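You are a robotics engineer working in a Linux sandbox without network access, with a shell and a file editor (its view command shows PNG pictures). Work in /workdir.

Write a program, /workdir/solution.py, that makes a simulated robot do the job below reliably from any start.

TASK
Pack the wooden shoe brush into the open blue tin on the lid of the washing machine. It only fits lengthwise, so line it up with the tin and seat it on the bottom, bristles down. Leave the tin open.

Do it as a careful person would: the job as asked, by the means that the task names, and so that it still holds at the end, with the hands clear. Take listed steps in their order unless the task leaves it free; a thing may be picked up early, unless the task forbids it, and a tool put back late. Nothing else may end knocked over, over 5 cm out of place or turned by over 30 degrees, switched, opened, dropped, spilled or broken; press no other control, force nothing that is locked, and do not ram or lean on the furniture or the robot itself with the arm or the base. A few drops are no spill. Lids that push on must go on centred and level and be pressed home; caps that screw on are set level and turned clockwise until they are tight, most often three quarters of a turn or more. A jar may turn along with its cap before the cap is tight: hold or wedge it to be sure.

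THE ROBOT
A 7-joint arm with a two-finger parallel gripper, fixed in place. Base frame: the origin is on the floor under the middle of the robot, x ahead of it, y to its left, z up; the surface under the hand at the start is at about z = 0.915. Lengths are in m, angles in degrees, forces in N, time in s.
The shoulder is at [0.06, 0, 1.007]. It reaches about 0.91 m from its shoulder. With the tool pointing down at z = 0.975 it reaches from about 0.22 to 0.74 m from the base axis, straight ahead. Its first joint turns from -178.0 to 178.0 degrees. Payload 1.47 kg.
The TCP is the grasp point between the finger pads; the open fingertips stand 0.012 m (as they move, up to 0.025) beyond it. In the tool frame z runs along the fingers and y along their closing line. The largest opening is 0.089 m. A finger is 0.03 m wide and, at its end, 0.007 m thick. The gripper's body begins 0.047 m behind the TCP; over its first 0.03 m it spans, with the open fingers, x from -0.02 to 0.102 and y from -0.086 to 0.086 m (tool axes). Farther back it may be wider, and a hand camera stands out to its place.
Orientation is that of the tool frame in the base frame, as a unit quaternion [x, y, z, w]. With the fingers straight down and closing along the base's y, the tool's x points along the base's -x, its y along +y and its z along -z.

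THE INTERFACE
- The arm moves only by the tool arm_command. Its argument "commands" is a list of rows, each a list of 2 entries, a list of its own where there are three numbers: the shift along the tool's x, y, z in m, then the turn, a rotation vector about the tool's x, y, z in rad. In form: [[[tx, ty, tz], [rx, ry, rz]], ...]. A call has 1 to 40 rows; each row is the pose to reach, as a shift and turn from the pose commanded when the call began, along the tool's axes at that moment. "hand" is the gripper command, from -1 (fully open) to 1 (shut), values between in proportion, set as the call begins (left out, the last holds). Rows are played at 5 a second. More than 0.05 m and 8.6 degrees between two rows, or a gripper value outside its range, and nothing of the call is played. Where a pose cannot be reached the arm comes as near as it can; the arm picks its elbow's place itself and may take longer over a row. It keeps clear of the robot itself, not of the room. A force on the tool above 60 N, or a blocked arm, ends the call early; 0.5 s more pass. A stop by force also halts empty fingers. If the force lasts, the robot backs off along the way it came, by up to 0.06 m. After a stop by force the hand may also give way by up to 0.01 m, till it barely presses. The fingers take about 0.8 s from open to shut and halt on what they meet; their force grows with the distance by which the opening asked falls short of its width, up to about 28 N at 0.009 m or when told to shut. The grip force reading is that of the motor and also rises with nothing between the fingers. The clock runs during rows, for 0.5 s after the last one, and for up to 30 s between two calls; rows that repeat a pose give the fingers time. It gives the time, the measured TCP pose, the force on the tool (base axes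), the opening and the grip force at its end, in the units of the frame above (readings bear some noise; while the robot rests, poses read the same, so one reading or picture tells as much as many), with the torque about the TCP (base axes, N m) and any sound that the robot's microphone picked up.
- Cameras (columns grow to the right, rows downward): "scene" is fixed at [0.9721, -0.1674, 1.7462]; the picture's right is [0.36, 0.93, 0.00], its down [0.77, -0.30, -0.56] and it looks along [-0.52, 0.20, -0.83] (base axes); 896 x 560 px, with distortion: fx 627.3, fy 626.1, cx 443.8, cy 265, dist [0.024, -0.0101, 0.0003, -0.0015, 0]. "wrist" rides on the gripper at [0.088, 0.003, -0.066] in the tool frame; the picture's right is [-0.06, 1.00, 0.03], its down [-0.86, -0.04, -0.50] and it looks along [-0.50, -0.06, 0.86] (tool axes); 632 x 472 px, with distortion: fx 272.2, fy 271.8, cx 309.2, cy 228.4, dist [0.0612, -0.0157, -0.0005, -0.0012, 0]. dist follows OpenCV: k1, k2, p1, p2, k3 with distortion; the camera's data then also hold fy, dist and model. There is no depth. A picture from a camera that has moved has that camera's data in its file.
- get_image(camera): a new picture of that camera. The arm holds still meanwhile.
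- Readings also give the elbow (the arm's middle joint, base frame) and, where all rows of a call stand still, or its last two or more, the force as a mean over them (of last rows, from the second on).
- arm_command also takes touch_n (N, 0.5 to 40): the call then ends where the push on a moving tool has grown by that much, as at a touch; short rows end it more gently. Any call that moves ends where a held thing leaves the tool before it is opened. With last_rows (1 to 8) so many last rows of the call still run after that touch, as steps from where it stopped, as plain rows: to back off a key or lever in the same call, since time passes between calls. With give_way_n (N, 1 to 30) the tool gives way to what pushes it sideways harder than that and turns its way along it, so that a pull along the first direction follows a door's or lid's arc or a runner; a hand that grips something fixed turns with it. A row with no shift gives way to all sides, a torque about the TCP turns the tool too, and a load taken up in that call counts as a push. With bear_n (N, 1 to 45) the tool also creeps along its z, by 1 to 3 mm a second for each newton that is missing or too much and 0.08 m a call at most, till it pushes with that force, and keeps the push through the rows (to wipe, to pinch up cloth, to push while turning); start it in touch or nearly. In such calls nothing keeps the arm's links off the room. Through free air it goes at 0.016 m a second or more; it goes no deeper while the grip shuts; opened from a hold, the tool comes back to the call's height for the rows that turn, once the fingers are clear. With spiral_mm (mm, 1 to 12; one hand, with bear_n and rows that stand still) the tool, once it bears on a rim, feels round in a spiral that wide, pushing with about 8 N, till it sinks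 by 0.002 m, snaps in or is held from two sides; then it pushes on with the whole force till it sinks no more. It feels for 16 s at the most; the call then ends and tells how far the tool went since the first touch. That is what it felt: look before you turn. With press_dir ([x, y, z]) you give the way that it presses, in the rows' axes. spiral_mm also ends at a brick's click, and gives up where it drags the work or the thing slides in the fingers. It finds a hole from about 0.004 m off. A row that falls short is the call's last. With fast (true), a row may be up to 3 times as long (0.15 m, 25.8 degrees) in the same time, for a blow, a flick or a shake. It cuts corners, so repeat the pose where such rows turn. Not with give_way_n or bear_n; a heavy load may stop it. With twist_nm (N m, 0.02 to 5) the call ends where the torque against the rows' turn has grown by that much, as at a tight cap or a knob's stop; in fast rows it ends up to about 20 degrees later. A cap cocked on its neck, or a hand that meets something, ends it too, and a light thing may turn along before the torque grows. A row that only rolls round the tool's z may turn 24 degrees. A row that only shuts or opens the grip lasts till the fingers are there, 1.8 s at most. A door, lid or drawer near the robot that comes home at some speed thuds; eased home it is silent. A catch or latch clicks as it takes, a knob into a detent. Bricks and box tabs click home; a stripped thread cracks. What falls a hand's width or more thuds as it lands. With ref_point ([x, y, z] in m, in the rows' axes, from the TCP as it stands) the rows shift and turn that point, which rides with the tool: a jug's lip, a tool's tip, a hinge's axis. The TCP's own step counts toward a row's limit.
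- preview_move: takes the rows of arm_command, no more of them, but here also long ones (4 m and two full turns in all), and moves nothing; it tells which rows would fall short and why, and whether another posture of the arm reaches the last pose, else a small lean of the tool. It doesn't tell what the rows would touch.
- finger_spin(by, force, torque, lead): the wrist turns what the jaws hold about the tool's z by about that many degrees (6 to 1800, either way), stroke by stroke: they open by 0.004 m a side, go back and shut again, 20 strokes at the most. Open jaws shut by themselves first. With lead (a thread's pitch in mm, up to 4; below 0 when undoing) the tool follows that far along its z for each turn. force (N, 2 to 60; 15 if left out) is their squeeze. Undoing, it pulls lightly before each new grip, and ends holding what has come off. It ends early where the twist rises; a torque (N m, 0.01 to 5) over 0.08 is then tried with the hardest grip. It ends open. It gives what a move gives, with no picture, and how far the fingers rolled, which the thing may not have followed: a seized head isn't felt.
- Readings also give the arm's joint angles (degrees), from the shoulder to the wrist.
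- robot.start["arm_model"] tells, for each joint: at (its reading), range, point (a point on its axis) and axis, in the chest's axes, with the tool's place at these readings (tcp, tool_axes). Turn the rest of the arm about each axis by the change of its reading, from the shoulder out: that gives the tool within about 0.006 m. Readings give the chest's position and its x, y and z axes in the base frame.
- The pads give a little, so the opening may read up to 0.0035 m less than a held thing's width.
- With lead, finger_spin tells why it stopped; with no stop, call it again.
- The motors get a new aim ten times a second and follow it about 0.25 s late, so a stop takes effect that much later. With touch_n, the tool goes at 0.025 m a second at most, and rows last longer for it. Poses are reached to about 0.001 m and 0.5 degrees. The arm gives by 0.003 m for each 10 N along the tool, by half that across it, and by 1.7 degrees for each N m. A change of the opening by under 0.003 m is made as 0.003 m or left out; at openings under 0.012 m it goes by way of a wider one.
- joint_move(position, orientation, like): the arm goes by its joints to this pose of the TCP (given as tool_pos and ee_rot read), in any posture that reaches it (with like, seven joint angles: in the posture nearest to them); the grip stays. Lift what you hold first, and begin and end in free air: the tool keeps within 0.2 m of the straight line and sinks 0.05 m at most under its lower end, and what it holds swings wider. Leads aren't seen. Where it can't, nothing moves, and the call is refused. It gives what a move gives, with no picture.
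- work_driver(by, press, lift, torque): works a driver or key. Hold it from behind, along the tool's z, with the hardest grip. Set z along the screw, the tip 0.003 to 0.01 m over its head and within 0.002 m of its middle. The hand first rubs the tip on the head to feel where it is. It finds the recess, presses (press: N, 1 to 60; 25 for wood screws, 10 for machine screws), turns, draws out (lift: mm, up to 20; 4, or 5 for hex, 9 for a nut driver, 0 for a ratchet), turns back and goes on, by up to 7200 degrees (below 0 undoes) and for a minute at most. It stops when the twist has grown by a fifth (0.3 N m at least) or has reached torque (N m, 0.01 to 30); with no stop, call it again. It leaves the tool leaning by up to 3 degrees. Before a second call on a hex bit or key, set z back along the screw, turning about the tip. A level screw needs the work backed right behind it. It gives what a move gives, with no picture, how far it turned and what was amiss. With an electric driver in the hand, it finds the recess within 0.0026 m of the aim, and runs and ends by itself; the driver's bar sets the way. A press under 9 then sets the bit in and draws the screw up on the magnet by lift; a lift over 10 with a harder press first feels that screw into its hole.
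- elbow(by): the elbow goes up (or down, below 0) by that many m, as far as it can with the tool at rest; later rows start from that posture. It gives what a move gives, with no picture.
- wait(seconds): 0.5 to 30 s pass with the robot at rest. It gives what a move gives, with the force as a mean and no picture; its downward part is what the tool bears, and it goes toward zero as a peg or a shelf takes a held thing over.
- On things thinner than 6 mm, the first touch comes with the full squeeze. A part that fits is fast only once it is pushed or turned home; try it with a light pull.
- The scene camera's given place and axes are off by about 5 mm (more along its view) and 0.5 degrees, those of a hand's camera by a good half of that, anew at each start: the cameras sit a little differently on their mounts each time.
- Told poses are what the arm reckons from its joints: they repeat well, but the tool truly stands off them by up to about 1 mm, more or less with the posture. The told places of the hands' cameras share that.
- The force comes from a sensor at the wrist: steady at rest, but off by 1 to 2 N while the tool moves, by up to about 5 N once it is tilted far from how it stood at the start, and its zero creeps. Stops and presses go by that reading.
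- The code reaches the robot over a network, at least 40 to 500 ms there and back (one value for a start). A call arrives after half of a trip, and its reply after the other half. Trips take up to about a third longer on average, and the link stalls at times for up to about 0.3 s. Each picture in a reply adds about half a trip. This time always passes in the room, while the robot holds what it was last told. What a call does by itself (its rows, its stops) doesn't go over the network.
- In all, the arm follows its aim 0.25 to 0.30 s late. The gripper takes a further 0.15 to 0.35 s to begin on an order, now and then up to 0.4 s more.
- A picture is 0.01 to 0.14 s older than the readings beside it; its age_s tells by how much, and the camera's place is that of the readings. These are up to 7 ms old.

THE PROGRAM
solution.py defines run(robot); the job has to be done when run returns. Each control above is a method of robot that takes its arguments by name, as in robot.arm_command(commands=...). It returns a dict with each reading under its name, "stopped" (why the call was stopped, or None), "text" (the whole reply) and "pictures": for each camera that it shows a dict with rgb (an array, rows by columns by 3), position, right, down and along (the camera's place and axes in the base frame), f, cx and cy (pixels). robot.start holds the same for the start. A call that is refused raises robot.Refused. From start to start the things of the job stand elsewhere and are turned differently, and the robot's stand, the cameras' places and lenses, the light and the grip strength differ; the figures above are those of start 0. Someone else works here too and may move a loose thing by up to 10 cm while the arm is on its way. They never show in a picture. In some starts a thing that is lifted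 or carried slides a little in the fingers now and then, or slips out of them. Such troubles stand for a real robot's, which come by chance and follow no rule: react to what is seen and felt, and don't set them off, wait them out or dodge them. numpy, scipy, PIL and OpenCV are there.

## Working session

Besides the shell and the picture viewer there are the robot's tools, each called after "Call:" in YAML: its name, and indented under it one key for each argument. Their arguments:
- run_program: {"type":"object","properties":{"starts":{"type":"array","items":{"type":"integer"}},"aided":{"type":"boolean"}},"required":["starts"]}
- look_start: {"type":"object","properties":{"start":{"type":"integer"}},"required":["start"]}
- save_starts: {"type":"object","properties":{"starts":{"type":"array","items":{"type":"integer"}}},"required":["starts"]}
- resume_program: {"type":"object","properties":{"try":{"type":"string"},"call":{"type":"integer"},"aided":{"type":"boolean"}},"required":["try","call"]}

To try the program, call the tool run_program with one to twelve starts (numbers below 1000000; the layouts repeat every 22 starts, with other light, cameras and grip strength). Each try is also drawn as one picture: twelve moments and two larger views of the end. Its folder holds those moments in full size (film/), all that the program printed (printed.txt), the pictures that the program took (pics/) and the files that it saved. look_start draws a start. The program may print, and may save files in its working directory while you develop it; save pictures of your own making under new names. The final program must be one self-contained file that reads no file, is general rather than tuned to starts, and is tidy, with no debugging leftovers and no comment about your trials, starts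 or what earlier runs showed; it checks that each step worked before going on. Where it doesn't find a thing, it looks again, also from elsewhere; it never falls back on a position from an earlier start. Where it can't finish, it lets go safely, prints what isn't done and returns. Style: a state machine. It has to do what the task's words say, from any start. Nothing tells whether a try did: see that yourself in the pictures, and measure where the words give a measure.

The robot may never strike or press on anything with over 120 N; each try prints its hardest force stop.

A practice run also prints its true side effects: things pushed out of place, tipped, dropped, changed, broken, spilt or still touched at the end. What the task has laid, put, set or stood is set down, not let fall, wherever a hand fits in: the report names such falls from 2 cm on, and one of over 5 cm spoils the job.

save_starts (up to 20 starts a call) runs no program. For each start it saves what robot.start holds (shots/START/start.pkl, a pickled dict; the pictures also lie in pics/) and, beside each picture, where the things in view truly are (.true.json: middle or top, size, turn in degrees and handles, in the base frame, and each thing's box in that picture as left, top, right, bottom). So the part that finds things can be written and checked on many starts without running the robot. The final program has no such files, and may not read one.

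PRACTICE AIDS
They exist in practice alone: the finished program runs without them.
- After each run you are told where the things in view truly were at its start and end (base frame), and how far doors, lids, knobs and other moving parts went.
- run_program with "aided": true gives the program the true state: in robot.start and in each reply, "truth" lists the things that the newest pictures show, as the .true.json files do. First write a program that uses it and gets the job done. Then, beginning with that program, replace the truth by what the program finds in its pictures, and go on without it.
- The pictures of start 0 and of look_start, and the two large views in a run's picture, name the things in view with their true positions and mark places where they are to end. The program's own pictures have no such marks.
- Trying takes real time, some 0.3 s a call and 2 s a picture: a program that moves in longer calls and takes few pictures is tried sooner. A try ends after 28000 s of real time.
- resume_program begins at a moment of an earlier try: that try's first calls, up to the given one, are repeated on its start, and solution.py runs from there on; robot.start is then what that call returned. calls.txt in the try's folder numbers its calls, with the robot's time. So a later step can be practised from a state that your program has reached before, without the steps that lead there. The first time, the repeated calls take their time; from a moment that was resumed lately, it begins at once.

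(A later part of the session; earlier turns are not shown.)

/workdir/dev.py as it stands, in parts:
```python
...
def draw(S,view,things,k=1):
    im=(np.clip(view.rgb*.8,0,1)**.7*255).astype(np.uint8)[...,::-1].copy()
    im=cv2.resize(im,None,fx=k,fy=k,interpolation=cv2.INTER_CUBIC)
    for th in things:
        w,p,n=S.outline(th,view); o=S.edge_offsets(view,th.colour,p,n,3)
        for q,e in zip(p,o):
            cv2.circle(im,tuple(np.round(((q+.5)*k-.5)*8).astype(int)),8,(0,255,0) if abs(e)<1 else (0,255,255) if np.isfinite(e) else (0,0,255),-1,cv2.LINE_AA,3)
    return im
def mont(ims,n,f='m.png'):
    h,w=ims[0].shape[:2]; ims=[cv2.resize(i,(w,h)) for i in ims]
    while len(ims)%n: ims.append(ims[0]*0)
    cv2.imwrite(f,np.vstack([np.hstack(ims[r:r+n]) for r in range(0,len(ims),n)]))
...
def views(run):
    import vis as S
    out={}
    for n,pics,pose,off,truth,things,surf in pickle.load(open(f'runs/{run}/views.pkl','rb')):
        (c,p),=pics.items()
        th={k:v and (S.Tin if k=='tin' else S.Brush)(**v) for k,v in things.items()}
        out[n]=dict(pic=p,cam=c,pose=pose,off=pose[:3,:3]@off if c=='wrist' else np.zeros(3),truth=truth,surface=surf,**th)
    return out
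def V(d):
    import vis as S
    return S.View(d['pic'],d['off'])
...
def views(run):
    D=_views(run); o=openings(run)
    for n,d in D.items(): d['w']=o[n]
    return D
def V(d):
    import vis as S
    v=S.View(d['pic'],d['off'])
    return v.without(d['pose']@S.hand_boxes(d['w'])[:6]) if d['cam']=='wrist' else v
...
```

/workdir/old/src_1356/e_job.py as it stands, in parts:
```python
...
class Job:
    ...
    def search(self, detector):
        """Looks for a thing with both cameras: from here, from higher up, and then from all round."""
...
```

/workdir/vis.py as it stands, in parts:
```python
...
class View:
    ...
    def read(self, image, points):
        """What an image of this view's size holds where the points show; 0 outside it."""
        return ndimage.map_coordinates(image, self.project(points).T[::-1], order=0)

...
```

Call:
run_program:
  starts: [102,103,104,105,106,107,108,109,110,111,112,113]

```text
start 102: the program ran to its end; ended at 91 s after 52 calls; force stops 0; side effects: none; picture: runs/020_start102/film.png
truly, at the start (base frame, m): shoe brush middle [0.822, 0.012, 0.944], turned -74.0 degrees; laces tin lid middle [0.666, -0.07, 1.03], turned to 110.0 degrees (shut 0.0, open 110.0); laces tin middle [0.672, -0.008, 0.954], turned 175.0 degrees; washer lid middle [0.72, -0.135, 0.918], turned to -0.0 degrees (shut 0.0, open 100.0)
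truly, at the end (base frame, m): shoe brush middle [0.672, -0.011, 0.948], turned -5.0 degrees; laces tin top [0.672, -0.007, 0.926], turned 175.0 degrees; laces tin lid middle [0.666, -0.069, 1.03], turned to 110.0 degrees (shut 0.0, open 110.0); laces tin middle [0.672, -0.007, 0.954], turned 175.0 degrees; washer lid middle [0.72, -0.135, 0.918], turned to -0.0 degrees (shut 0.0, open 100.0); open polish tin middle [0.816, -0.112, 0.931], turned -6.0 degrees; washer load size knob middle [1.045, -0.039, 1.021], turned to 60.0 degrees (shut 0.0, open 120.0)
truly, parts that move: laces tin lid turns from 0 (shut) to 110 (open) degrees: 110 at the start, 110 to 110 on the way, 110 at the end; washer lid turns from 0 (shut) to 100 (open) degrees: -0 at the start, -0 to -0 on the way, -0 at the end; washer load size knob turns from 0 (shut) to 120 (open) degrees: 60 at the start, 60 to 60 on the way, 60 at the end; washer temperature knob turns from 0 (shut) to 120 (open) degrees: 0 at the start, 0 to 0 on the way, 0 at the end; washer cycle dial turns from 0 (shut) to 275 (open) degrees: 0 at the start, 0 to 0 on the way, 0 at the end; washer start button slides from 0 (shut) to 4 (open) mm: -0 at the start, -0 to -0 on the way, -0 at the end
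Done: the brush lies in the open tin, bristles down.
T B A G L C park B A G L C align insert release verify t=91

start 103: the program ran to its end; ended at 117 s after 56 calls; force stops 0; side effects: none; picture: runs/020_start103/film.png
truly, at the start (base frame, m): shoe brush middle [0.87, -0.123, 0.95], turned 41.0 degrees; laces tin lid middle [0.46, 0.084, 1.037], turned to 110.0 degrees (shut 0.0, open 110.0); laces tin middle [0.515, 0.113, 0.96], turned 118.0 degrees; washer lid middle [0.701, -0.086, 0.925], turned to -0.0 degrees (shut 0.0, open 100.0); open polish tin middle [0.787, -0.239, 0.937], turned -2.0 degrees; lint bin lid middle [0.203, -0.47, 1.197], turned to -0.0 degrees (shut 0.0, open 88.0)
truly, at the end (base frame, m): shoe brush middle [0.513, 0.112, 0.954], turned -61.0 degrees; laces tin top [0.515, 0.113, 0.932], turned 118.0 degrees; laces tin lid middle [0.46, 0.084, 1.037], turned to 110.0 degrees (shut 0.0, open 110.0); laces tin middle [0.515, 0.113, 0.96], turned 118.0 degrees; washer lid middle [0.701, -0.086, 0.925], turned to -0.0 degrees (shut 0.0, open 100.0)
truly, parts that move: laces tin lid turns from 0 (shut) to 110 (open) degrees: 110 at the start, 110 to 110 on the way, 110 at the end; washer lid turns from 0 (shut) to 100 (open) degrees: -0 at the start, -0 to -0 on the way, -0 at the end; lint bin lid turns from 0 (shut) to 88 (open) degrees: -0 at the start, -0 to -0 on the way, -0 at the end; washer cycle dial turns from 0 (shut) to 275 (open) degrees: 0 at the start, 0 to 0 on the way, 0 at the end; washer start button slides from 0 (shut) to 4 (open) mm: -0 at the start, -0 to -0 on the way, -0 at the end; washer load size knob turns from 0 (shut) to 120 (open) degrees: 60 at the start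, 60 to 60 on the way, 60 at the end
Done: the brush lies in the open tin, bristles down.
T B A B A G L C park B A G L C align insert release verify t=116

start 104: the program ran to its end; ended at 65 s after 32 calls; force stops 0; side effects: none; picture: runs/020_start104/film.png
truly, at the start (base frame, m): shoe brush middle [0.732, 0.06, 0.951], turned 76.0 degrees; laces tin lid middle [0.582, -0.256, 1.038], turned to 110.0 degrees (shut 0.0, open 110.0); laces tin middle [0.589, -0.194, 0.961], turned 174.0 degrees; washer lid middle [0.646, -0.119, 0.926], turned to -0.0 degrees (shut 0.0, open 100.0)
truly, at the end (base frame, m): shoe brush middle [0.589, -0.197, 0.955], turned -6.0 degrees; laces tin top [0.589, -0.194, 0.933], turned 174.0 degrees; laces tin lid middle [0.582, -0.256, 1.038], turned to 110.0 degrees (shut 0.0, open 110.0); laces tin middle [0.589, -0.194, 0.961], turned 174.0 degrees; washer lid middle [0.646, -0.119, 0.926], turned to -0.0 degrees (shut 0.0, open 100.0); open polish tin middle [0.825, -0.219, 0.938], turned 0.0 degrees; washer cycle dial middle [0.952, -0.139, 1.011], turned to 0.0 degrees (shut 0.0, open 275.0)
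truly, parts that move: laces tin lid turns from 0 (shut) to 110 (open) degrees: 110 at the start, 110 to 110 on the way, 110 at the end; washer lid turns from 0 (shut) to 100 (open) degrees: -0 at the start, -0 to -0 on the way, -0 at the end; washer start button slides from 0 (shut) to 4 (open) mm: -0 at the start, -0 to -0 on the way, -0 at the end; washer cycle dial turns from 0 (shut) to 275 (open) degrees: 0 at the start, 0 to 0 on the way, 0 at the end; washer load size knob turns from 0 (shut) to 120 (open) degrees: 60 at the start, 60 to 60 on the way, 60 at the end; washer temperature knob turns from 0 (shut) to 120 (open) degrees: 0 at the start, 0 to 0 on the way, 0 at the end
Done: the brush lies in the open tin, bristles down.
T B A G L C align insert release verify t=65

start 105: the program ran to its end; ended at 70 s after 36 calls; force stops 0; side effects: none; picture: runs/020_start105/film.png
truly, at the start (base frame, m): shoe brush middle [0.837, 0.054, 0.955], turned -52.0 degrees; laces tin top [0.517, 0.075, 0.937], turned 179.0 degrees; laces tin lid middle [0.516, 0.013, 1.042], turned to 110.0 degrees (shut 0.0, open 110.0); laces tin middle [0.517, 0.075, 0.965], turned 179.0 degrees; washer lid middle [0.683, -0.111, 0.93], turned to -0.0 degrees (shut 0.0, open 100.0); open polish tin middle [0.779, -0.076, 0.942], turned -4.0 degrees
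truly, at the end (base frame, m): shoe brush middle [0.516, 0.071, 0.959], turned 0.0 degrees; laces tin top [0.517, 0.075, 0.937], turned 179.0 degrees; laces tin lid middle [0.516, 0.013, 1.042], turned to 110.0 degrees (shut 0.0, open 110.0); laces tin middle [0.517, 0.075, 0.965], turned 179.0 degrees; washer lid middle [0.683, -0.111, 0.93], turned to -0.0 degrees (shut 0.0, open 100.0); open polish tin middle [0.779, -0.076, 0.942], turned -4.0 degrees
truly, parts that move: laces tin lid turns from 0 (shut) to 110 (open) degrees: 110 at the start, 110 to 110 on the way, 110 at the end; washer lid turns from 0 (shut) to 100 (open) degrees: -0 at the start, -0 to -0 on the way, -0 at the end; washer load size knob turns from 0 (shut) to 120 (open) degrees: 60 at the start, 60 to 60 on the way, 60 at the end; washer temperature knob turns from 0 (shut) to 120 (open) degrees: 0 at the start, 0 to 0 on the way, 0 at the end; washer cycle dial turns from 0 (shut) to 275 (open) degrees: 0 at the start, 0 to 0 on the way, 0 at the end; washer start button slides from 0 (shut) to 4 (open) mm: -0 at the start, -0 to -0 on the way, -0 at the end
Done: the brush lies in the open tin, bristles down.
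T B A B A G L C align insert release verify t=69

start 106: the program ran to its end; ended at 87 s after 49 calls; force stops 0; side effects: none; picture: runs/020_start106/film.png
truly, at the start (base frame, m): shoe brush middle [0.899, 0.036, 0.956], turned -47.0 degrees; laces tin top [0.603, -0.145, 0.938], turned 165.0 degrees; laces tin lid middle [0.588, -0.205, 1.043], turned to 110.0 degrees (shut 0.0, open 110.0); laces tin middle [0.603, -0.145, 0.966], turned 165.0 degrees; lint bin lid middle [0.183, -0.468, 1.202], turned to -0.0 degrees (shut 0.0, open 88.0); washer lid middle [0.693, -0.102, 0.931], turned to -0.0 degrees (shut 0.0, open 100.0)
truly, at the end (base frame, m): shoe brush middle [0.602, -0.147, 0.96], turned -14.0 degrees; laces tin top [0.604, -0.145, 0.938], turned 165.0 degrees; laces tin lid middle [0.588, -0.205, 1.043], turned to 110.0 degrees (shut 0.0, open 110.0); laces tin middle [0.604, -0.145, 0.966], turned 165.0 degrees; washer lid middle [0.693, -0.102, 0.931], turned to -0.0 degrees (shut 0.0, open 100.0); open polish tin middle [0.788, -0.082, 0.943], turned -4.0 degrees
truly, parts that move: laces tin lid turns from 0 (shut) to 110 (open) degrees: 110 at the start, 110 to 110 on the way, 110 at the end; lint bin lid turns from 0 (shut) to 88 (open) degrees: -0 at the start, -0 to -0 on the way, -0 at the end; washer lid turns from 0 (shut) to 100 (open) degrees: -0 at the start, -0 to -0 on the way, -0 at the end; washer load size knob turns from 0 (shut) to 120 (open) degrees: 60 at the start, 60 to 60 on the way, 60 at the end; washer temperature knob turns from 0 (shut) to 120 (open) degrees: 0 at the start, 0 to 0 on the way, 0 at the end; washer cycle dial turns from 0 (shut) to 275 (open) degrees: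 0 at the start, 0 to 0 on the way, 0 at the end; washer start button slides from 0 (shut) to 4 (open) mm: -0 at the start, -0 to -0 on the way, -0 at the end
Done: the brush lies in the open tin, bristles down.
T B A G L C park B A G L C align insert release verify t=86

start 107: the program ran to its end; ended at 91 s after 56 calls; force stops 0; side effects: none; picture: runs/020_start107/film.png
truly, at the start (base frame, m): shoe brush middle [0.698, 0.003, 0.956], turned -88.0 degrees; laces tin top [0.438, -0.029, 0.938], turned 173.0 degrees; laces tin lid middle [0.431, -0.091, 1.043], turned to 110.0 degrees (shut 0.0, open 110.0); laces tin middle [0.438, -0.029, 0.966], turned 173.0 degrees; washer lid middle [0.641, -0.04, 0.931], turned to -0.0 degrees (shut 0.0, open 100.0)
truly, at the end (base frame, m): shoe brush middle [0.437, -0.033, 0.96], turned -7.0 degrees; laces tin top [0.438, -0.029, 0.938], turned 173.0 degrees; laces tin lid middle [0.431, -0.091, 1.043], turned to 110.0 degrees (shut 0.0, open 110.0); laces tin middle [0.438, -0.029, 0.966], turned 173.0 degrees; washer lid middle [0.641, -0.04, 0.931], turned to -0.0 degrees (shut 0.0, open 100.0)
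truly, parts that move: laces tin lid turns from 0 (shut) to 110 (open) degrees: 110 at the start, 110 to 110 on the way, 110 at the end; washer lid turns from 0 (shut) to 100 (open) degrees: -0 at the start, -0 to -0 on the way, -0 at the end; lint bin lid turns from 0 (shut) to 88 (open) degrees: -0 at the start, -0 to -0 on the way, -0 at the end; washer cycle dial turns from 0 (shut) to 275 (open) degrees: 0 at the start, 0 to 0 on the way, 0 at the end; washer start button slides from 0 (shut) to 4 (open) mm: -0 at the start, -0 to -0 on the way, -0 at the end
Done: the brush lies in the open tin, bristles down.
T B A B A G L !Slipped R T B A G L C align C align insert release verify t=90

start 108: the program ran to its end; ended at 102 s after 65 calls; force stops 0; side effects: none; picture: runs/020_start108/film.png
truly, at the start (base frame, m): shoe brush middle [0.733, 0.005, 0.945], turned 131.0 degrees; laces tin top [0.53, -0.078, 0.927], turned 59.0 degrees; laces tin lid middle [0.477, -0.046, 1.032], turned to 110.0 degrees (shut 0.0, open 110.0); laces tin middle [0.53, -0.078, 0.955], turned 59.0 degrees; washer lid middle [0.722, -0.12, 0.92], turned to -0.0 degrees (shut 0.0, open 100.0); lint bin lid middle [0.218, -0.495, 1.192], turned to -0.0 degrees (shut 0.0, open 88.0); open polish tin middle [0.812, -0.163, 0.933], turned -4.0 degrees
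truly, at the end (base frame, m): shoe brush middle [0.527, -0.077, 0.949], turned -121.0 degrees; laces tin top [0.53, -0.078, 0.927], turned 59.0 degrees; laces tin lid middle [0.477, -0.046, 1.032], turned to 110.0 degrees (shut 0.0, open 110.0); laces tin middle [0.53, -0.078, 0.955], turned 59.0 degrees; washer lid middle [0.722, -0.12, 0.92], turned to -0.0 degrees (shut 0.0, open 100.0); open polish tin middle [0.812, -0.163, 0.933], turned -4.0 degrees
truly, parts that move: laces tin lid turns from 0 (shut) to 110 (open) degrees: 110 at the start, 110 to 110 on the way, 110 at the end; washer lid turns from 0 (shut) to 100 (open) degrees: -0 at the start, -0 to -0 on the way, -0 at the end; lint bin lid turns from 0 (shut) to 88 (open) degrees: -0 at the start, -0 to -0 on the way, -0 at the end
Done: the brush lies in the open tin, bristles down.
T B A G L !Slipped R T B A G L !Slipped R T B A G L C align insert release verify t=101

start 109: the program ran to its end; ended at 64 s after 33 calls; force stops 0; side effects: none; picture: runs/020_start109/film.png
truly, at the start (base frame, m): shoe brush middle [0.77, 0.112, 0.949], turned -45.0 degrees; laces tin top [0.517, 0.112, 0.931], turned 64.0 degrees; laces tin lid middle [0.461, 0.14, 1.035], turned to 110.0 degrees (shut 0.0, open 110.0); laces tin middle [0.517, 0.112, 0.959], turned 64.0 degrees
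truly, at the end (base frame, m): shoe brush middle [0.513, 0.113, 0.953], turned 64.0 degrees; laces tin top [0.517, 0.112, 0.931], turned 64.0 degrees; laces tin lid middle [0.461, 0.139, 1.035], turned to 110.0 degrees (shut 0.0, open 110.0); laces tin middle [0.517, 0.112, 0.959], turned 64.0 degrees; washer lid middle [0.704, -0.081, 0.923], turned to -0.0 degrees (shut 0.0, open 100.0)
truly, parts that move: laces tin lid turns from 0 (shut) to 110 (open) degrees: 110 at the start, 110 to 110 on the way, 110 at the end; washer lid turns from 0 (shut) to 100 (open) degrees: -0 at the start, -0 to -0 on the way, -0 at the end; washer cycle dial turns from 0 (shut) to 275 (open) degrees: 0 at the start, 0 to 0 on the way, 0 at the end
Done: the brush lies in the open tin, bristles down.
T B A G L C align insert release verify t=63

start 110: the program ran to its end; ended at 94 s after 59 calls; force stops 0; side effects: none; picture: runs/020_start110/film.png
truly, at the start (base frame, m): shoe brush middle [0.786, -0.002, 0.949], turned 153.0 degrees; laces tin top [0.466, -0.114, 0.931], turned 138.0 degrees; laces tin lid middle [0.425, -0.16, 1.036], turned to 110.0 degrees (shut 0.0, open 110.0); lint bin lid middle [0.179, -0.455, 1.195], turned to -0.0 degrees (shut 0.0, open 88.0); laces tin middle [0.466, -0.114, 0.959], turned 138.0 degrees
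truly, at the end (base frame, m): shoe brush middle [0.464, -0.117, 0.953], turned 139.0 degrees; laces tin top [0.466, -0.114, 0.931], turned 138.0 degrees; laces tin lid middle [0.425, -0.16, 1.036], turned to 110.0 degrees (shut 0.0, open 110.0); laces tin middle [0.466, -0.114, 0.959], turned 138.0 degrees; washer lid middle [0.669, -0.061, 0.924], turned to -0.0 degrees (shut 0.0, open 100.0); open polish tin middle [0.757, -0.26, 0.936], turned -1.0 degrees; lint bin lid middle [0.179, -0.455, 1.195], turned to -0.0 degrees (shut 0.0, open 88.0)
truly, parts that move: laces tin lid turns from 0 (shut) to 110 (open) degrees: 110 at the start, 110 to 110 on the way, 110 at the end; lint bin lid turns from 0 (shut) to 88 (open) degrees: -0 at the start, -0 to -0 on the way, -0 at the end; washer lid turns from 0 (shut) to 100 (open) degrees: -0 at the start, -0 to -0 on the way, -0 at the end; washer load size knob turns from 0 (shut) to 120 (open) degrees: 60 at the start, 60 to 60 on the way, 60 at the end; washer cycle dial turns from 0 (shut) to 275 (open) degrees: 0 at the start, 0 to 0 on the way, 0 at the end; washer temperature knob turns from 0 (shut) to 120 (open) degrees: 0 at the start, 0 to 0 on the way, 0 at the end; washer start button slides from 0 (shut) to 4 (open) mm: -0 at the start, -0 to -0 on the way, -0 at the end
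Done: the brush lies in the open tin, bristles down.
T B A G B A G L C park B A G L C align C align insert release verify t=94

start 111: the program ran to its end; ended at 85 s after 51 calls; force stops 0; side effects: none; picture: runs/020_start111/film.png
truly, at the start (base frame, m): shoe brush middle [0.856, 0.119, 0.956], turned -144.0 degrees; laces tin top [0.547, 0.142, 0.938], turned 137.0 degrees; laces tin lid middle [0.505, 0.096, 1.042], turned to 110.0 degrees (shut 0.0, open 110.0); laces tin middle [0.547, 0.142, 0.966], turned 137.0 degrees
truly, at the end (base frame, m): shoe brush middle [0.544, 0.139, 0.96], turned 138.0 degrees; laces tin top [0.547, 0.142, 0.938], turned 138.0 degrees; laces tin lid middle [0.505, 0.096, 1.042], turned to 110.0 degrees (shut 0.0, open 110.0); laces tin middle [0.547, 0.142, 0.966], turned 138.0 degrees; washer lid middle [0.666, -0.035, 0.93], turned to -0.0 degrees (shut 0.0, open 100.0); open polish tin middle [0.759, -0.005, 0.943], turned 0.0 degrees
truly, parts that move: laces tin lid turns from 0 (shut) to 110 (open) degrees: 110 at the start, 110 to 110 on the way, 110 at the end; washer lid turns from 0 (shut) to 100 (open) degrees: -0 at the start, -0 to -0 on the way, -0 at the end; washer load size knob turns from 0 (shut) to 120 (open) degrees: 60 at the start, 60 to 60 on the way, 60 at the end; washer temperature knob turns from 0 (shut) to 120 (open) degrees: 0 at the start, 0 to 0 on the way, 0 at the end; washer cycle dial turns from 0 (shut) to 275 (open) degrees: 0 at the start, 0 to 0 on the way, 0 at the end; washer start button slides from 0 (shut) to 4 (open) mm: -0 at the start, -0 to -0 on the way, -0 at the end; dryer timer dial turns from 0 (shut) to 280 (open) degrees: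 -0 at the start, -0 to -0 on the way, -0 at the end
Done: the brush lies in the open tin, bristles down.
T B A G L C park B A G L C align insert release verify t=84

start 112: the program ran to its end; ended at 51 s after 31 calls; force stops 0; side effects: none; picture: runs/020_start112/film.png
truly, at the start (base frame, m): shoe brush middle [0.791, 0.026, 0.944], turned -8.0 degrees; laces tin top [0.63, -0.105, 0.926], turned 176.0 degrees; laces tin lid middle [0.626, -0.167, 1.031], turned to 110.0 degrees (shut 0.0, open 110.0); laces tin middle [0.63, -0.105, 0.954], turned 176.0 degrees; washer lid middle [0.706, -0.129, 0.919], turned to -0.0 degrees (shut 0.0, open 100.0)
truly, at the end (base frame, m): shoe brush middle [0.63, -0.106, 0.948], turned -2.0 degrees; laces tin top [0.631, -0.105, 0.926], turned 176.0 degrees; laces tin lid middle [0.627, -0.168, 1.031], turned to 110.0 degrees (shut 0.0, open 110.0); laces tin middle [0.631, -0.105, 0.954], turned 176.0 degrees; washer lid middle [0.706, -0.129, 0.919], turned to -0.0 degrees (shut 0.0, open 100.0); open polish tin middle [0.798, -0.14, 0.931], turned -5.0 degrees
truly, parts that move: laces tin lid turns from 0 (shut) to 110 (open) degrees: 110 at the start, 110 to 110 on the way, 110 at the end; washer lid turns from 0 (shut) to 100 (open) degrees: -0 at the start, -0 to -0 on the way, -0 at the end; washer cycle dial turns from 0 (shut) to 275 (open) degrees: 0 at the start, 0 to 0 on the way, 0 at the end; washer start button slides from 0 (shut) to 4 (open) mm: -0 at the start, -0 to -0 on the way, -0 at the end
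Done: the brush lies in the open tin, bristles down.
T B A G L C align insert release verify t=51

start 113: the program ran to its end; ended at 221 s after 137 calls; force stops 0; side effects: none; picture: runs/020_start113/film.png
truly, at the start (base frame, m): shoe brush middle [0.789, 0.117, 0.947], turned 46.0 degrees; laces tin top [0.542, -0.025, 0.929], turned -41.0 degrees; laces tin lid middle [0.582, 0.022, 1.034], turned to 110.0 degrees (shut 0.0, open 110.0); laces tin middle [0.542, -0.025, 0.957], turned -41.0 degrees
truly, at the end (base frame, m): shoe brush middle [0.544, -0.021, 0.951], turned -41.0 degrees; laces tin top [0.541, -0.025, 0.929], turned -41.0 degrees; laces tin lid middle [0.582, 0.022, 1.034], turned to 110.0 degrees (shut 0.0, open 110.0); laces tin middle [0.541, -0.025, 0.957], turned -41.0 degrees; washer lid middle [0.72, -0.072, 0.922], turned to -0.0 degrees (shut 0.0, open 100.0)
truly, parts that move: laces tin lid turns from 0 (shut) to 110 (open) degrees: 110 at the start, 110 to 110 on the way, 110 at the end; washer lid turns from 0 (shut) to 100 (open) degrees: -0 at the start, -0 to -0 on the way, -0 at the end; washer cycle dial turns from 0 (shut) to 275 (open) degrees: 0 at the start, 0 to 0 on the way, 0 at the end
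Done: the brush lies in the open tin, bristles down.
T B A G B B A G L !Slipped R T B A G L C park !Slipped R T B A G L C park !Slipped R T B B A G L C park !Slipped R T B A A G L C park B A G L C align insert release verify t=221
```

```bash
cd /workdir && cat > lg2.sh <<'E'
#!/bin/bash
grep -v "fit \| pic " /workdir/runs/$1/log.txt | sed 's/ F \[[^]]*\]//; s/ j \[[^]]*\]//; s/=> tin \[[^]]*\]/=>/; s/stopped in row [0-9]*: the force on the tool changed by as much as was as[ked]*/TOUCH/; s/: the held thing left the tool; the commanded pose is/ SLIP/; s/yaw /y/g; s/tilt /t/g' | tr -d ",'" | sed 's/^ *//; s/STATE //' | grep -v "hand: -1.0" | awk '{ if ($1=="=>") { if ($0!=last) print; last=$0 } else print }' | cut -c1-170
E
chmod +x lg2.sh; ./lg2.sh 020_start113 | sed -n 8,200p
```

```text
9 t13 9r  [0.7340 0.1013 1.1374 y8.3 t30.0] w 0.0888  
=>  brush [0.7897 0.1188 0.9271 y45.5 t0.0] 0 
approach
11 t16 7r  [0.7679 0.0964 1.0324 y45.9 t14.9] w 0.0888  
=>  brush [0.7894 0.1180 0.9275 y45.2 t0.0] 0 
grasp
14 t21 15r {touch_n: 4} [0.7782 0.1062 0.9754 y45.0 t14.9] w 0.0888  
16 t23 6r  [0.7665 0.0961 1.0334 y44.9 t15.0] w 0.0888  
find_brush
17 t25 6r  [0.7294 0.1084 1.1375 y9.5 t30.4] w 0.0888  
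=>  brush [0.8875 0.1122 0.9271 y44.6 t0.0] 0 
find_brush
19 t27 2r  [0.7639 0.0946 1.1366 y7.5 t29.9] w 0.0888  
=>  brush [0.8868 0.1126 0.9272 y44.3 t0.0] 0 
approach
21 t30 5r  [0.8345 0.0797 1.0266 y37.7 t30.6] w 0.0888  
=>  brush [0.8861 0.1114 0.9283 y44.4 t0.0] 0 
grasp
24 t35 15r {touch_n: 4} [0.8615 0.0906 0.9741 y37.9 t30.2] w 0.0888  
26 t38 2r {hand: 1.0} [0.8612 0.0909 0.9760 y37.9 t30.4] w 0.0424  
=>  held [0.0042 -0.0071 0.0570 y-11.3 t30.4] 0 carried [0.8864 0.1109 0.9282 y44.5 t0.0]
lift
27 t40 5r  [0.8528 0.0899 1.0102 y38.0 t30.6] w 0.0288 stopped in row 5 SLIP  
28 t41 2r {hand: 1.0} [0.8528 0.0901 1.0100 y38.1 t30.6] w 0.0  
EXC Slipped()
=>  brush [0.8781 0.1101 0.9623 y44.6 t0.1] 0 
recover
29 t44 10r {touch_n: 8} [0.8380 0.0887 1.0570 y38.1 t30.4] w 0.0  
find_tin
30 t47 11r  [0.6038 -0.0817 1.1365 y-11.2 t30.1] w 0.0  
31 t48 4r  [0.4839 -0.0818 1.1367 y-10.8 t30.1] w 0.0  
34 t52 5r  [0.4832 0.0412 1.1369 y5.6 t29.7] w 0.0888  
find_brush
36 t55 10r  [0.7639 0.0949 1.1394 y7.5 t30.1] w 0.0888  
=>  brush [0.8783 0.1049 0.9274 y31.1 t0.0] 0 
approach
38 t58 5r  [0.8329 0.0852 1.0254 y21.3 t30.5] w 0.0888  
=>  brush [0.8779 0.1035 0.9278 y31.1 t0.0] 0 
grasp
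41 t62 15r {touch_n: 4} [0.8595 0.0951 0.9739 y21.5 t30.1] w 0.0888  
43 t65 2r {hand: 1.0} [0.8599 0.0941 0.9751 y21.0 t30.0] w 0.042  
=>  held [-0.0065 -0.0018 0.0507 y-11.5 t30.0] 0 carried [0.8777 0.1029 0.9279 y30.9 t0.0]
lift
44 t66 5r  [0.8537 0.0943 1.0092 y21.2 t29.9] w 0.042  
=>  held [-0.0068 0.0000 0.0515 y0.3 t30.3] 0 carried [0.8722 0.1013 0.9612 y20.8 t0.4]
carry
park
46 t69 11r  [0.7750 0.0938 1.0101 y-9.5 t25.1] w 0.0 stopped in row 6 SLIP  
47 t70 2r {hand: 1.0} [0.7751 0.0937 1.0103 y-9.5 t25.0] w 0.0  
EXC Slipped()
=>  brush [0.7905 0.0912 0.9607 y-9.7 t5.3] 0 
recover
48 t72 10r {touch_n: 8} [0.7750 0.0939 1.0565 y-9.5 t25.0] w 0.0  
find_tin
49 t75 9r  [0.5693 0.0030 1.1628 y-10.9 t30.1] w 0.0  
50 t77 5r  [0.4845 -0.0817 1.1358 y-10.8 t30.1] w 0.0  
53 t80 5r  [0.4827 0.0415 1.1373 y5.8 t29.7] w 0.0888  
find_brush
55 t84 9r  [0.7333 0.0836 1.1374 y7.1 t29.9] w 0.0888  
=>  brush [0.8368 0.1362 0.9269 y168.9 t0.0] 90 
approach
57 t88 5r  [0.7983 0.1363 1.0328 y-13.3 t21.3] w 0.0888  
=>  brush [0.8370 0.1364 0.9275 y169.0 t2.9] 90 
grasp
60 t94 16r {touch_n: 4} [0.8186 0.1366 0.9744 y-13.8 t21.7] w 0.0888  
62 t97 2r {hand: 1.0} [0.8187 0.1364 0.9750 y-13.8 t21.9] w 0.04  
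=>  held [-0.0000 0.0035 0.0510 y-179.8 t20.5] 90 carried [0.8367 0.1368 0.9272 y169.2 t4.8]
lift
63 t98 5r  [0.8157 0.1348 1.0086 y-13.8 t21.7] w 0.04  
=>  held [0.0016 -0.0004 0.0491 y-179.7 t19.9] 90 carried [0.8350 0.1385 0.9636 y169.1 t8.5]
carry
park
65 t102 13r  [0.7993 -0.0629 1.0059 y-30.9 t54.4] w 0.0 stopped in row 12 SLIP 
66 t103 2r {hand: 1.0} [0.7994 -0.0627 1.0058 y-30.8 t54.3] w 0.0  
EXC Slipped()
=>  brush [0.8265 -0.0329 0.9778 y164.9 t51.1] 90 
recover
67 t106 11r {touch_n: 8} [0.7992 -0.0626 1.0579 y-30.8 t54.3] w 0.0  
find_tin
68 t109 11r  [0.4840 -0.0809 1.1367 y-11.1 t30.0] w 0.0  
71 t113 5r  [0.4839 0.0420 1.1367 y5.4 t29.8] w 0.0888  
find_brush
73 t116 10r  [0.7626 -0.0442 1.1385 y-3.3 t30.0] w 0.0888  
=>  brush [0.8421 0.0593 0.9273 y141.6 t0.0] 90 
find_brush
75 t119 4r  [0.7682 0.0534 1.1373 y4.3 t29.9] w 0.0888  
=>  brush [0.8420 0.0593 0.9269 y141.6 t0.0] 90 
approach
77 t122 6r  [0.8056 0.0734 1.0298 y-30.5 t21.0] w 0.0888  
=>  brush [0.8420 0.0569 0.9277 y141.6 t0.1] 90 
grasp
80 t127 15r {touch_n: 4} [0.8278 0.0654 0.9757 y-30.5 t21.0] w 0.0888  
82 t130 2r {hand: 1.0} [0.8274 0.0656 0.9764 y-30.5 t20.8] w 0.0404  
=>  held [-0.0002 0.0045 0.0508 y-169.5 t19.2] 90 carried [0.8428 0.0582 0.9283 y141.8 t4.2]
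lift
83 t131 5r  [0.8158 0.0651 1.0094 y-30.4 t20.6] w 0.0404  
=>  held [-0.0010 -0.0000 0.0506 y-179.2 t19.7] 90 carried [0.8325 0.0620 0.9617 y151.0 t6.1]
carry
park
85 t134 5r  [0.8192 -0.0180 1.0106 y-30.4 t20.9] w 0.0236 stopped in row 5 SLIP  
86 t135 2r {hand: 1.0} [0.8192 -0.0179 1.0105 y-30.4 t20.9] w 0.0  
EXC Slipped()
=>  brush [0.8361 -0.0210 0.9629 y151.1 t6.3] 90 
recover
87 t138 10r {touch_n: 8} [0.8040 -0.0171 1.0568 y-30.4 t20.9] w 0.0  
find_tin
88 t141 12r  [0.4848 -0.0817 1.1375 y-11.2 t30.0] w 0.0  
91 t144 5r  [0.4834 0.0410 1.1374 y5.9 t30.0] w 0.0888  
find_brush
93 t149 10r  [0.7695 -0.0211 1.1370 y-2.3 t30.0] w 0.0888  
=>  brush [0.8216 0.0117 0.9263 y143.2 t0.0] 90 
approach
95 t153 6r  [0.7907 0.0341 1.0286 y-36.5 t20.2] w 0.0888  
=>  brush [0.8233 0.0126 0.9268 y143.4 t7.2] 90 
approach
98 t156 2r  [0.7900 0.0217 1.0323 y-38.5 t16.6] w 0.0888  
=>  brush [0.8247 0.0141 0.9277 y143.2 t9.9] 90 
grasp
101 t160 15r {touch_n: 4} [0.8068 0.0167 0.9743 y-39.2 t17.5] w 0.0888  
103 t163 2r {hand: 1.0} [0.8066 0.0176 0.9755 y-39.4 t17.8] w 0.0404  
=>  held [0.0035 0.0025 0.0512 y179.9 t15.1] 90 carried [0.8233 0.0123 0.9272 y143.4 t7.3]
lift
104 t165 5r  [0.8065 0.0173 1.0088 y-39.3 t17.5] w 0.0404  
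=>  held [0.0033 -0.0003 0.0504 y-179.6 t14.4] 90 carried [0.8243 0.0144 0.9616 y142.8 t9.5]
carry
park
106 t168 8r  [0.7635 -0.0142 1.0036 y-27.1 t59.4] w 0.0404  
107 t170 7r  [0.6784 -0.0979 1.0032 y-26.7 t59.3] w 0.0404  
109 t175 24r {touch_n: 3} [0.6797 -0.0988 0.9683 y-27.3 t59.4] w 0.0404 TOUCH 
110 t176 2r {hand: 1.0} [0.6797 -0.0988 0.9683 y-27.3 t59.4] w 0.0404  
111 t177 2r {hand: 0.02} [0.6797 -0.0988 0.9683 y-27.3 t59.4] w 0.0437  
112 t180 11r  [0.6636 -0.1242 0.9684 y-27.3 t59.4] w 0.0437  
113 t182 6r  [0.6358 -0.1676 0.9991 y-27.3 t59.4] w 0.0437  
=>  brush [0.7000 -0.0800 0.9264 y165.0 t0.0] 0 
find_brush
114 t184 9r  [0.6407 -0.0727 1.1367 y-7.2 t30.3] w 0.0437  
=>  brush [0.6951 -0.0941 0.9265 y-14.7 t0.0] 0 
approach
117 t188 5r  [0.6946 -0.0943 1.0338 y-14.6 t0.4] w 0.0888  
=>  brush [0.6939 -0.0951 0.9268 y-14.9 t0.0] 0 
grasp
120 t194 15r {touch_n: 4} [0.6938 -0.0945 0.9751 y-15.1 t0.4] w 0.0888  
122 t196 2r {hand: 1.0} [0.6938 -0.0949 0.9754 y-15.1 t0.2] w 0.042  
=>  held [-0.0001 0.0003 0.0481 y-0.1 t0.2] 0 carried [0.6935 -0.0951 0.9273 y-15.0 t0.0]
lift
123 t198 5r  [0.6939 -0.0943 1.0103 y-15.1 t0.2] w 0.042  
=>  held [-0.0001 -0.0000 0.0476 y0.3 t0.3] 0 carried [0.6937 -0.0941 0.9627 y-15.4 t0.2]
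carry
125 t200 5r  [0.6253 -0.1114 1.0568 y-40.4 t3.4] w 0.042  
126 t202 7r  [0.5411 -0.0266 1.0577 y-40.4 t3.2] w 0.042  
=>  held [-0.0001 -0.0000 0.0476 y0.3 t0.3] 0 carried [0.5424 -0.0243 1.0102 y-40.7 t3.1]
align
=>  held [0.0012 0.0001 0.0472 y0.0 t1.2] 0 carried [0.5433 -0.0253 1.0106 y-40.5 t3.3]
insert
128 t203 2r  [0.5390 -0.0264 1.0559 y-41.1 t4.1] w 0.042  
129 t211 35r {touch_n: 3} [0.5417 -0.0251 0.9820 y-41.2 t11.4] w 0.042 TOUCH 
130 t212 2r {hand: 1.0} [0.5408 -0.0248 0.9824 y-41.3 t11.3] w 0.042  
=>  held [-0.0006 -0.0001 0.0415 y-0.0 t10.3] 0 carried [0.5453 -0.0178 0.9417 y-43.3 t14.6]
release
132 t213 2r {hand: -0.06} [0.5408 -0.0248 0.9824 y-41.2 t11.3] w 0.0473  
133 t217 16r  [0.5392 -0.0265 1.0565 y-41.3 t3.8] w 0.0473  
=>  brush [0.5453 -0.0178 0.9417 y-43.3 t14.6] 0 
verify
135 t219 7r  [0.4827 -0.0206 1.1360 y-2.9 t29.9] w 0.0473  
```

View /workdir/runs/020_start113/film.png

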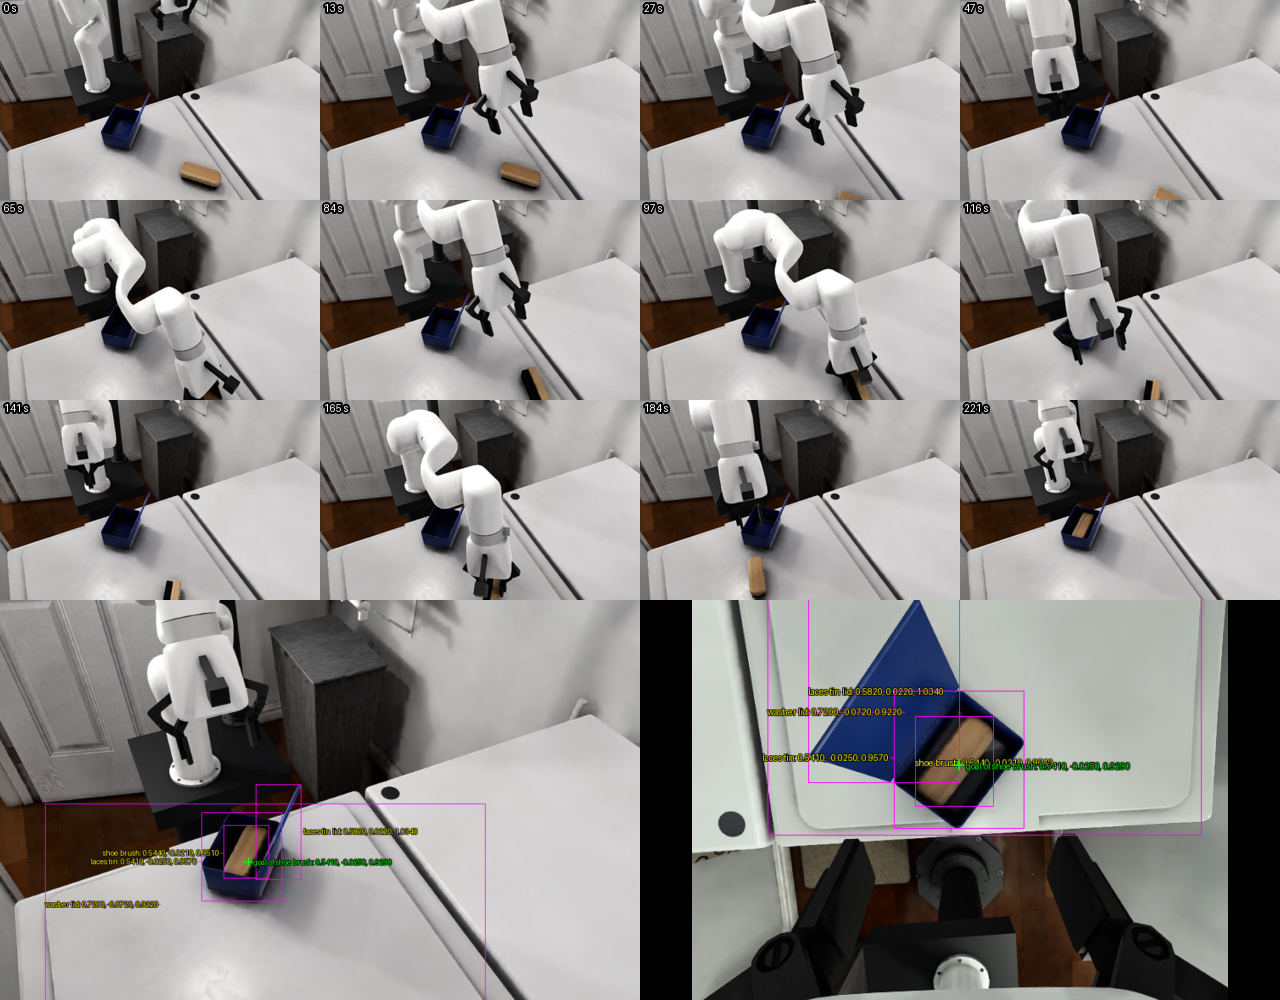

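```bash
cd /workdir && cat > ins.py <<'E'
import glob,re,sys
for f in sorted(sum([glob.glob(f'runs/{r}*/log.txt') for r in sys.argv[1:]],[])):
    L=open(f).read().split('STATE ')
    def held(s): m=re.search(r'=>.*held \[(\S+) \S+ (\S+) yaw (\S+) tilt (\S+)\]',s); return f"x{float(m[1])*1e3:5.1f} z{float(m[2])*1e3:5.1f} t{m[4]:>4}" if m else '-'
    def tin(s): m=re.search(r'=> tin \[(\S+) (\S+) (\S+) yaw (\S+)',s); return [float(x) for x in m.groups()]
    for i,s in enumerate(L):
        if s.startswith('insert'):
            lift=[x for x in L[:i] if x.startswith('lift')][-1]
            m=re.search(r"touch_n': 3} \[\S+ \S+ (\S+).*F (\[.*?\])",s)
            a,b=tin(lift),tin(s)
            print(f[5:-8].ljust(13),held(lift),'|',held(L[i-1]),'|',held(s),'| dz %.1f'%((float(m[1])-a[2])*1e3) if m else '',m and m[2],'tin',[round((q-p)*k,1) for p,q,k in zip(a,b,(1e3,1e3,1e3,1))])
E
python ins.py 020 019 018 016 015 008 007
```

```text
007_start1    x -1.8 z 52.8 t21.5 | x  0.4 z 50.7 t19.4 | x -1.8 z 54.1 t21.2 | dz 61.1 [0.6, -0.4, 0.6] tin [-0.1, -0.2, 0.9, 0.5]
007_start14   x -8.3 z 48.1 t15.0 | x -6.0 z 49.7 t13.2 | x -6.0 z 49.7 t13.2 | dz 57.8 [-0.1, 0.1, -0.5] tin [0.4, -0.1, 0.0, 0.2]
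007_start15   x  2.9 z 49.7 t 4.7 | x  1.0 z 46.7 t 1.1 | x  1.0 z 46.7 t 1.1 | dz 57.5 [0.1, 0.1, 0.4] tin [0.5, 0.7, 0.3, 0.3]
007_start17   x-10.1 z 53.8 t11.7 | x -8.1 z 54.5 t 9.3 | x-10.1 z 57.3 t 2.2 | dz 63.1 [0.2, 0.2, -0.4] tin [-0.1, -0.7, 0.1, 0.0]
007_start19   x -0.5 z 48.2 t 0.3 | x  2.6 z 49.3 t 4.0 | x  2.6 z 49.3 t 4.0 | dz 60.8 [0.1, 0.1, 0.2] tin [0.2, -0.3, 0.2, -0.3]
007_start21   x  0.3 z 48.6 t 0.1 | x  0.8 z 47.1 t 0.5 | x -9.2 z 49.3 t 4.7 | dz 56.9 [0.6, -0.2, 0.3] tin [0.1, -1.1, 0.4, -1.0]
015_start10   x -1.0 z 48.5 t 0.3 | x  0.4 z 47.3 t 0.7 | x -5.1 z 45.6 t 7.5 | dz 56.9 [0.4, -0.9, 0.9] tin [-0.5, -0.9, 1.0, 0.6]
016_start10   x  0.4 z 48.3 t 0.4 | x  1.7 z 47.4 t 1.5 | x  1.7 z 47.4 t 1.5 | dz 57.4 [-0.2, -0.9, 0.3] tin [0.2, -2.1, 1.1, 0.2]
018_start20   x -1.3 z 49.1 t 0.0 | x  0.6 z 48.5 t 1.1 | x-11.0 z 50.5 t 5.5 | dz 57.9 [-0.3, -0.2, 0.5] tin [0.1, 0.1, 0.6, 0.0]
019_start16   x  0.6 z 47.9 t 0.8 | x  0.9 z 46.6 t 1.3 | x  0.9 z 46.6 t 1.3 | dz 56.5 [-0.3, 0.3, 1.2] tin [-0.9, 3.4, -0.3, 2.1]
020_start102  x -0.5 z 49.3 t 0.0 | x  0.5 z 48.5 t 1.3 | x -3.5 z 44.8 t 8.9 | dz 57.4 [0.4, 0.2, 0.7] tin [-0.9, -0.6, 0.6, 0.2]
020_start103  x -0.1 z 48.4 t 0.6 | x  0.5 z 47.1 t 1.2 | x -0.1 z 41.8 t 9.6 | dz 57.4 [-0.1, 0.8, -0.1] tin [-1.0, 1.4, 0.9, 1.2]
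020_start104  x -0.7 z 47.5 t 0.1 | x  0.6 z 47.4 t 1.0 | x -6.4 z 45.7 t 9.4 | dz 55.2 [-0.1, 0.0, 0.2] tin [0.2, 0.1, 0.0, 0.0]
020_start105  x -8.8 z 48.2 t14.3 | x -7.1 z 46.7 t13.6 | x-10.3 z 47.9 t12.6 | dz 56.3 [0.1, 0.2, 0.8] tin [0.7, -1.0, 0.3, 0.3]
020_start106  x -0.3 z 48.3 t 0.2 | x  1.3 z 46.2 t 1.2 | x -1.9 z 42.6 t 9.1 | dz 55.7 [0.4, -0.4, 0.6] tin [-0.3, -0.4, 0.2, 0.7]
020_start107  x -0.8 z 47.9 t 0.0 | x  1.4 z 51.8 t 2.1 | x -8.2 z 53.7 t 6.3 | dz 62.4 [-0.4, -0.4, 1.0] tin [-0.6, 0.1, 0.8, 0.1]
020_start108  x -2.4 z 47.6 t 5.5 | x -2.3 z 45.8 t 5.0 | x -2.3 z 45.8 t 5.0 | dz 56.3 [0.3, 0.0, -0.1] tin [-0.2, -0.1, 0.8, -0.4]
020_start109  x -5.1 z 47.9 t 9.1 | x -4.1 z 48.2 t 8.4 | x -7.0 z 49.1 t 7.5 | dz 58.0 [-0.2, -0.3, 1.0] tin [0.2, -0.3, 1.0, 0.0]
020_start110  x -0.1 z 48.5 t 0.1 | x  0.2 z 55.5 t 0.6 | x -8.0 z 58.4 t 3.0 | dz 64.8 [0.3, 0.0, -0.1] tin [0.1, 1.0, 1.0, 0.3]
020_start111  x  0.7 z 46.8 t 0.9 | x  1.0 z 48.2 t 1.0 | x -6.9 z 48.9 t 6.9 | dz 58.1 [0.0, 0.2, 0.2] tin [0.1, -0.2, 0.6, 0.1]
020_start112  x -9.8 z 48.2 t14.7 | x -8.3 z 47.1 t14.2 | x-10.5 z 47.6 t12.6 | dz 56.5 [-0.2, -0.1, 0.5] tin [0.1, -0.6, -0.1, 0.3]
020_start113  x -0.1 z 47.6 t 0.3 | x  1.2 z 47.2 t 1.2 | x -0.6 z 41.5 t10.3 | dz 55.6 [0.0, -0.4, 0.3] tin [-1.3, -1.0, 0.2, -0.5]
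```

```bash
cd /workdir && python - <<'E'
from dev import *
import vis as S
from vis import *
ims=[]
for r in ('020_start113','020_start104','020_start111'):
    D=views(r); ns=sorted(D)[-5:]
    for n,m in zip(ns[:3],ns[1:4]):
        d=D[n]; b=D[m]['held']; b=replace(b,pose=d['pose']@b.pose) if b else D[m]['brush']
        ims.append(draw(S,V(d),[b])[60:,100:530])
mont(ims,3)
E
```

```text
(no output)
```

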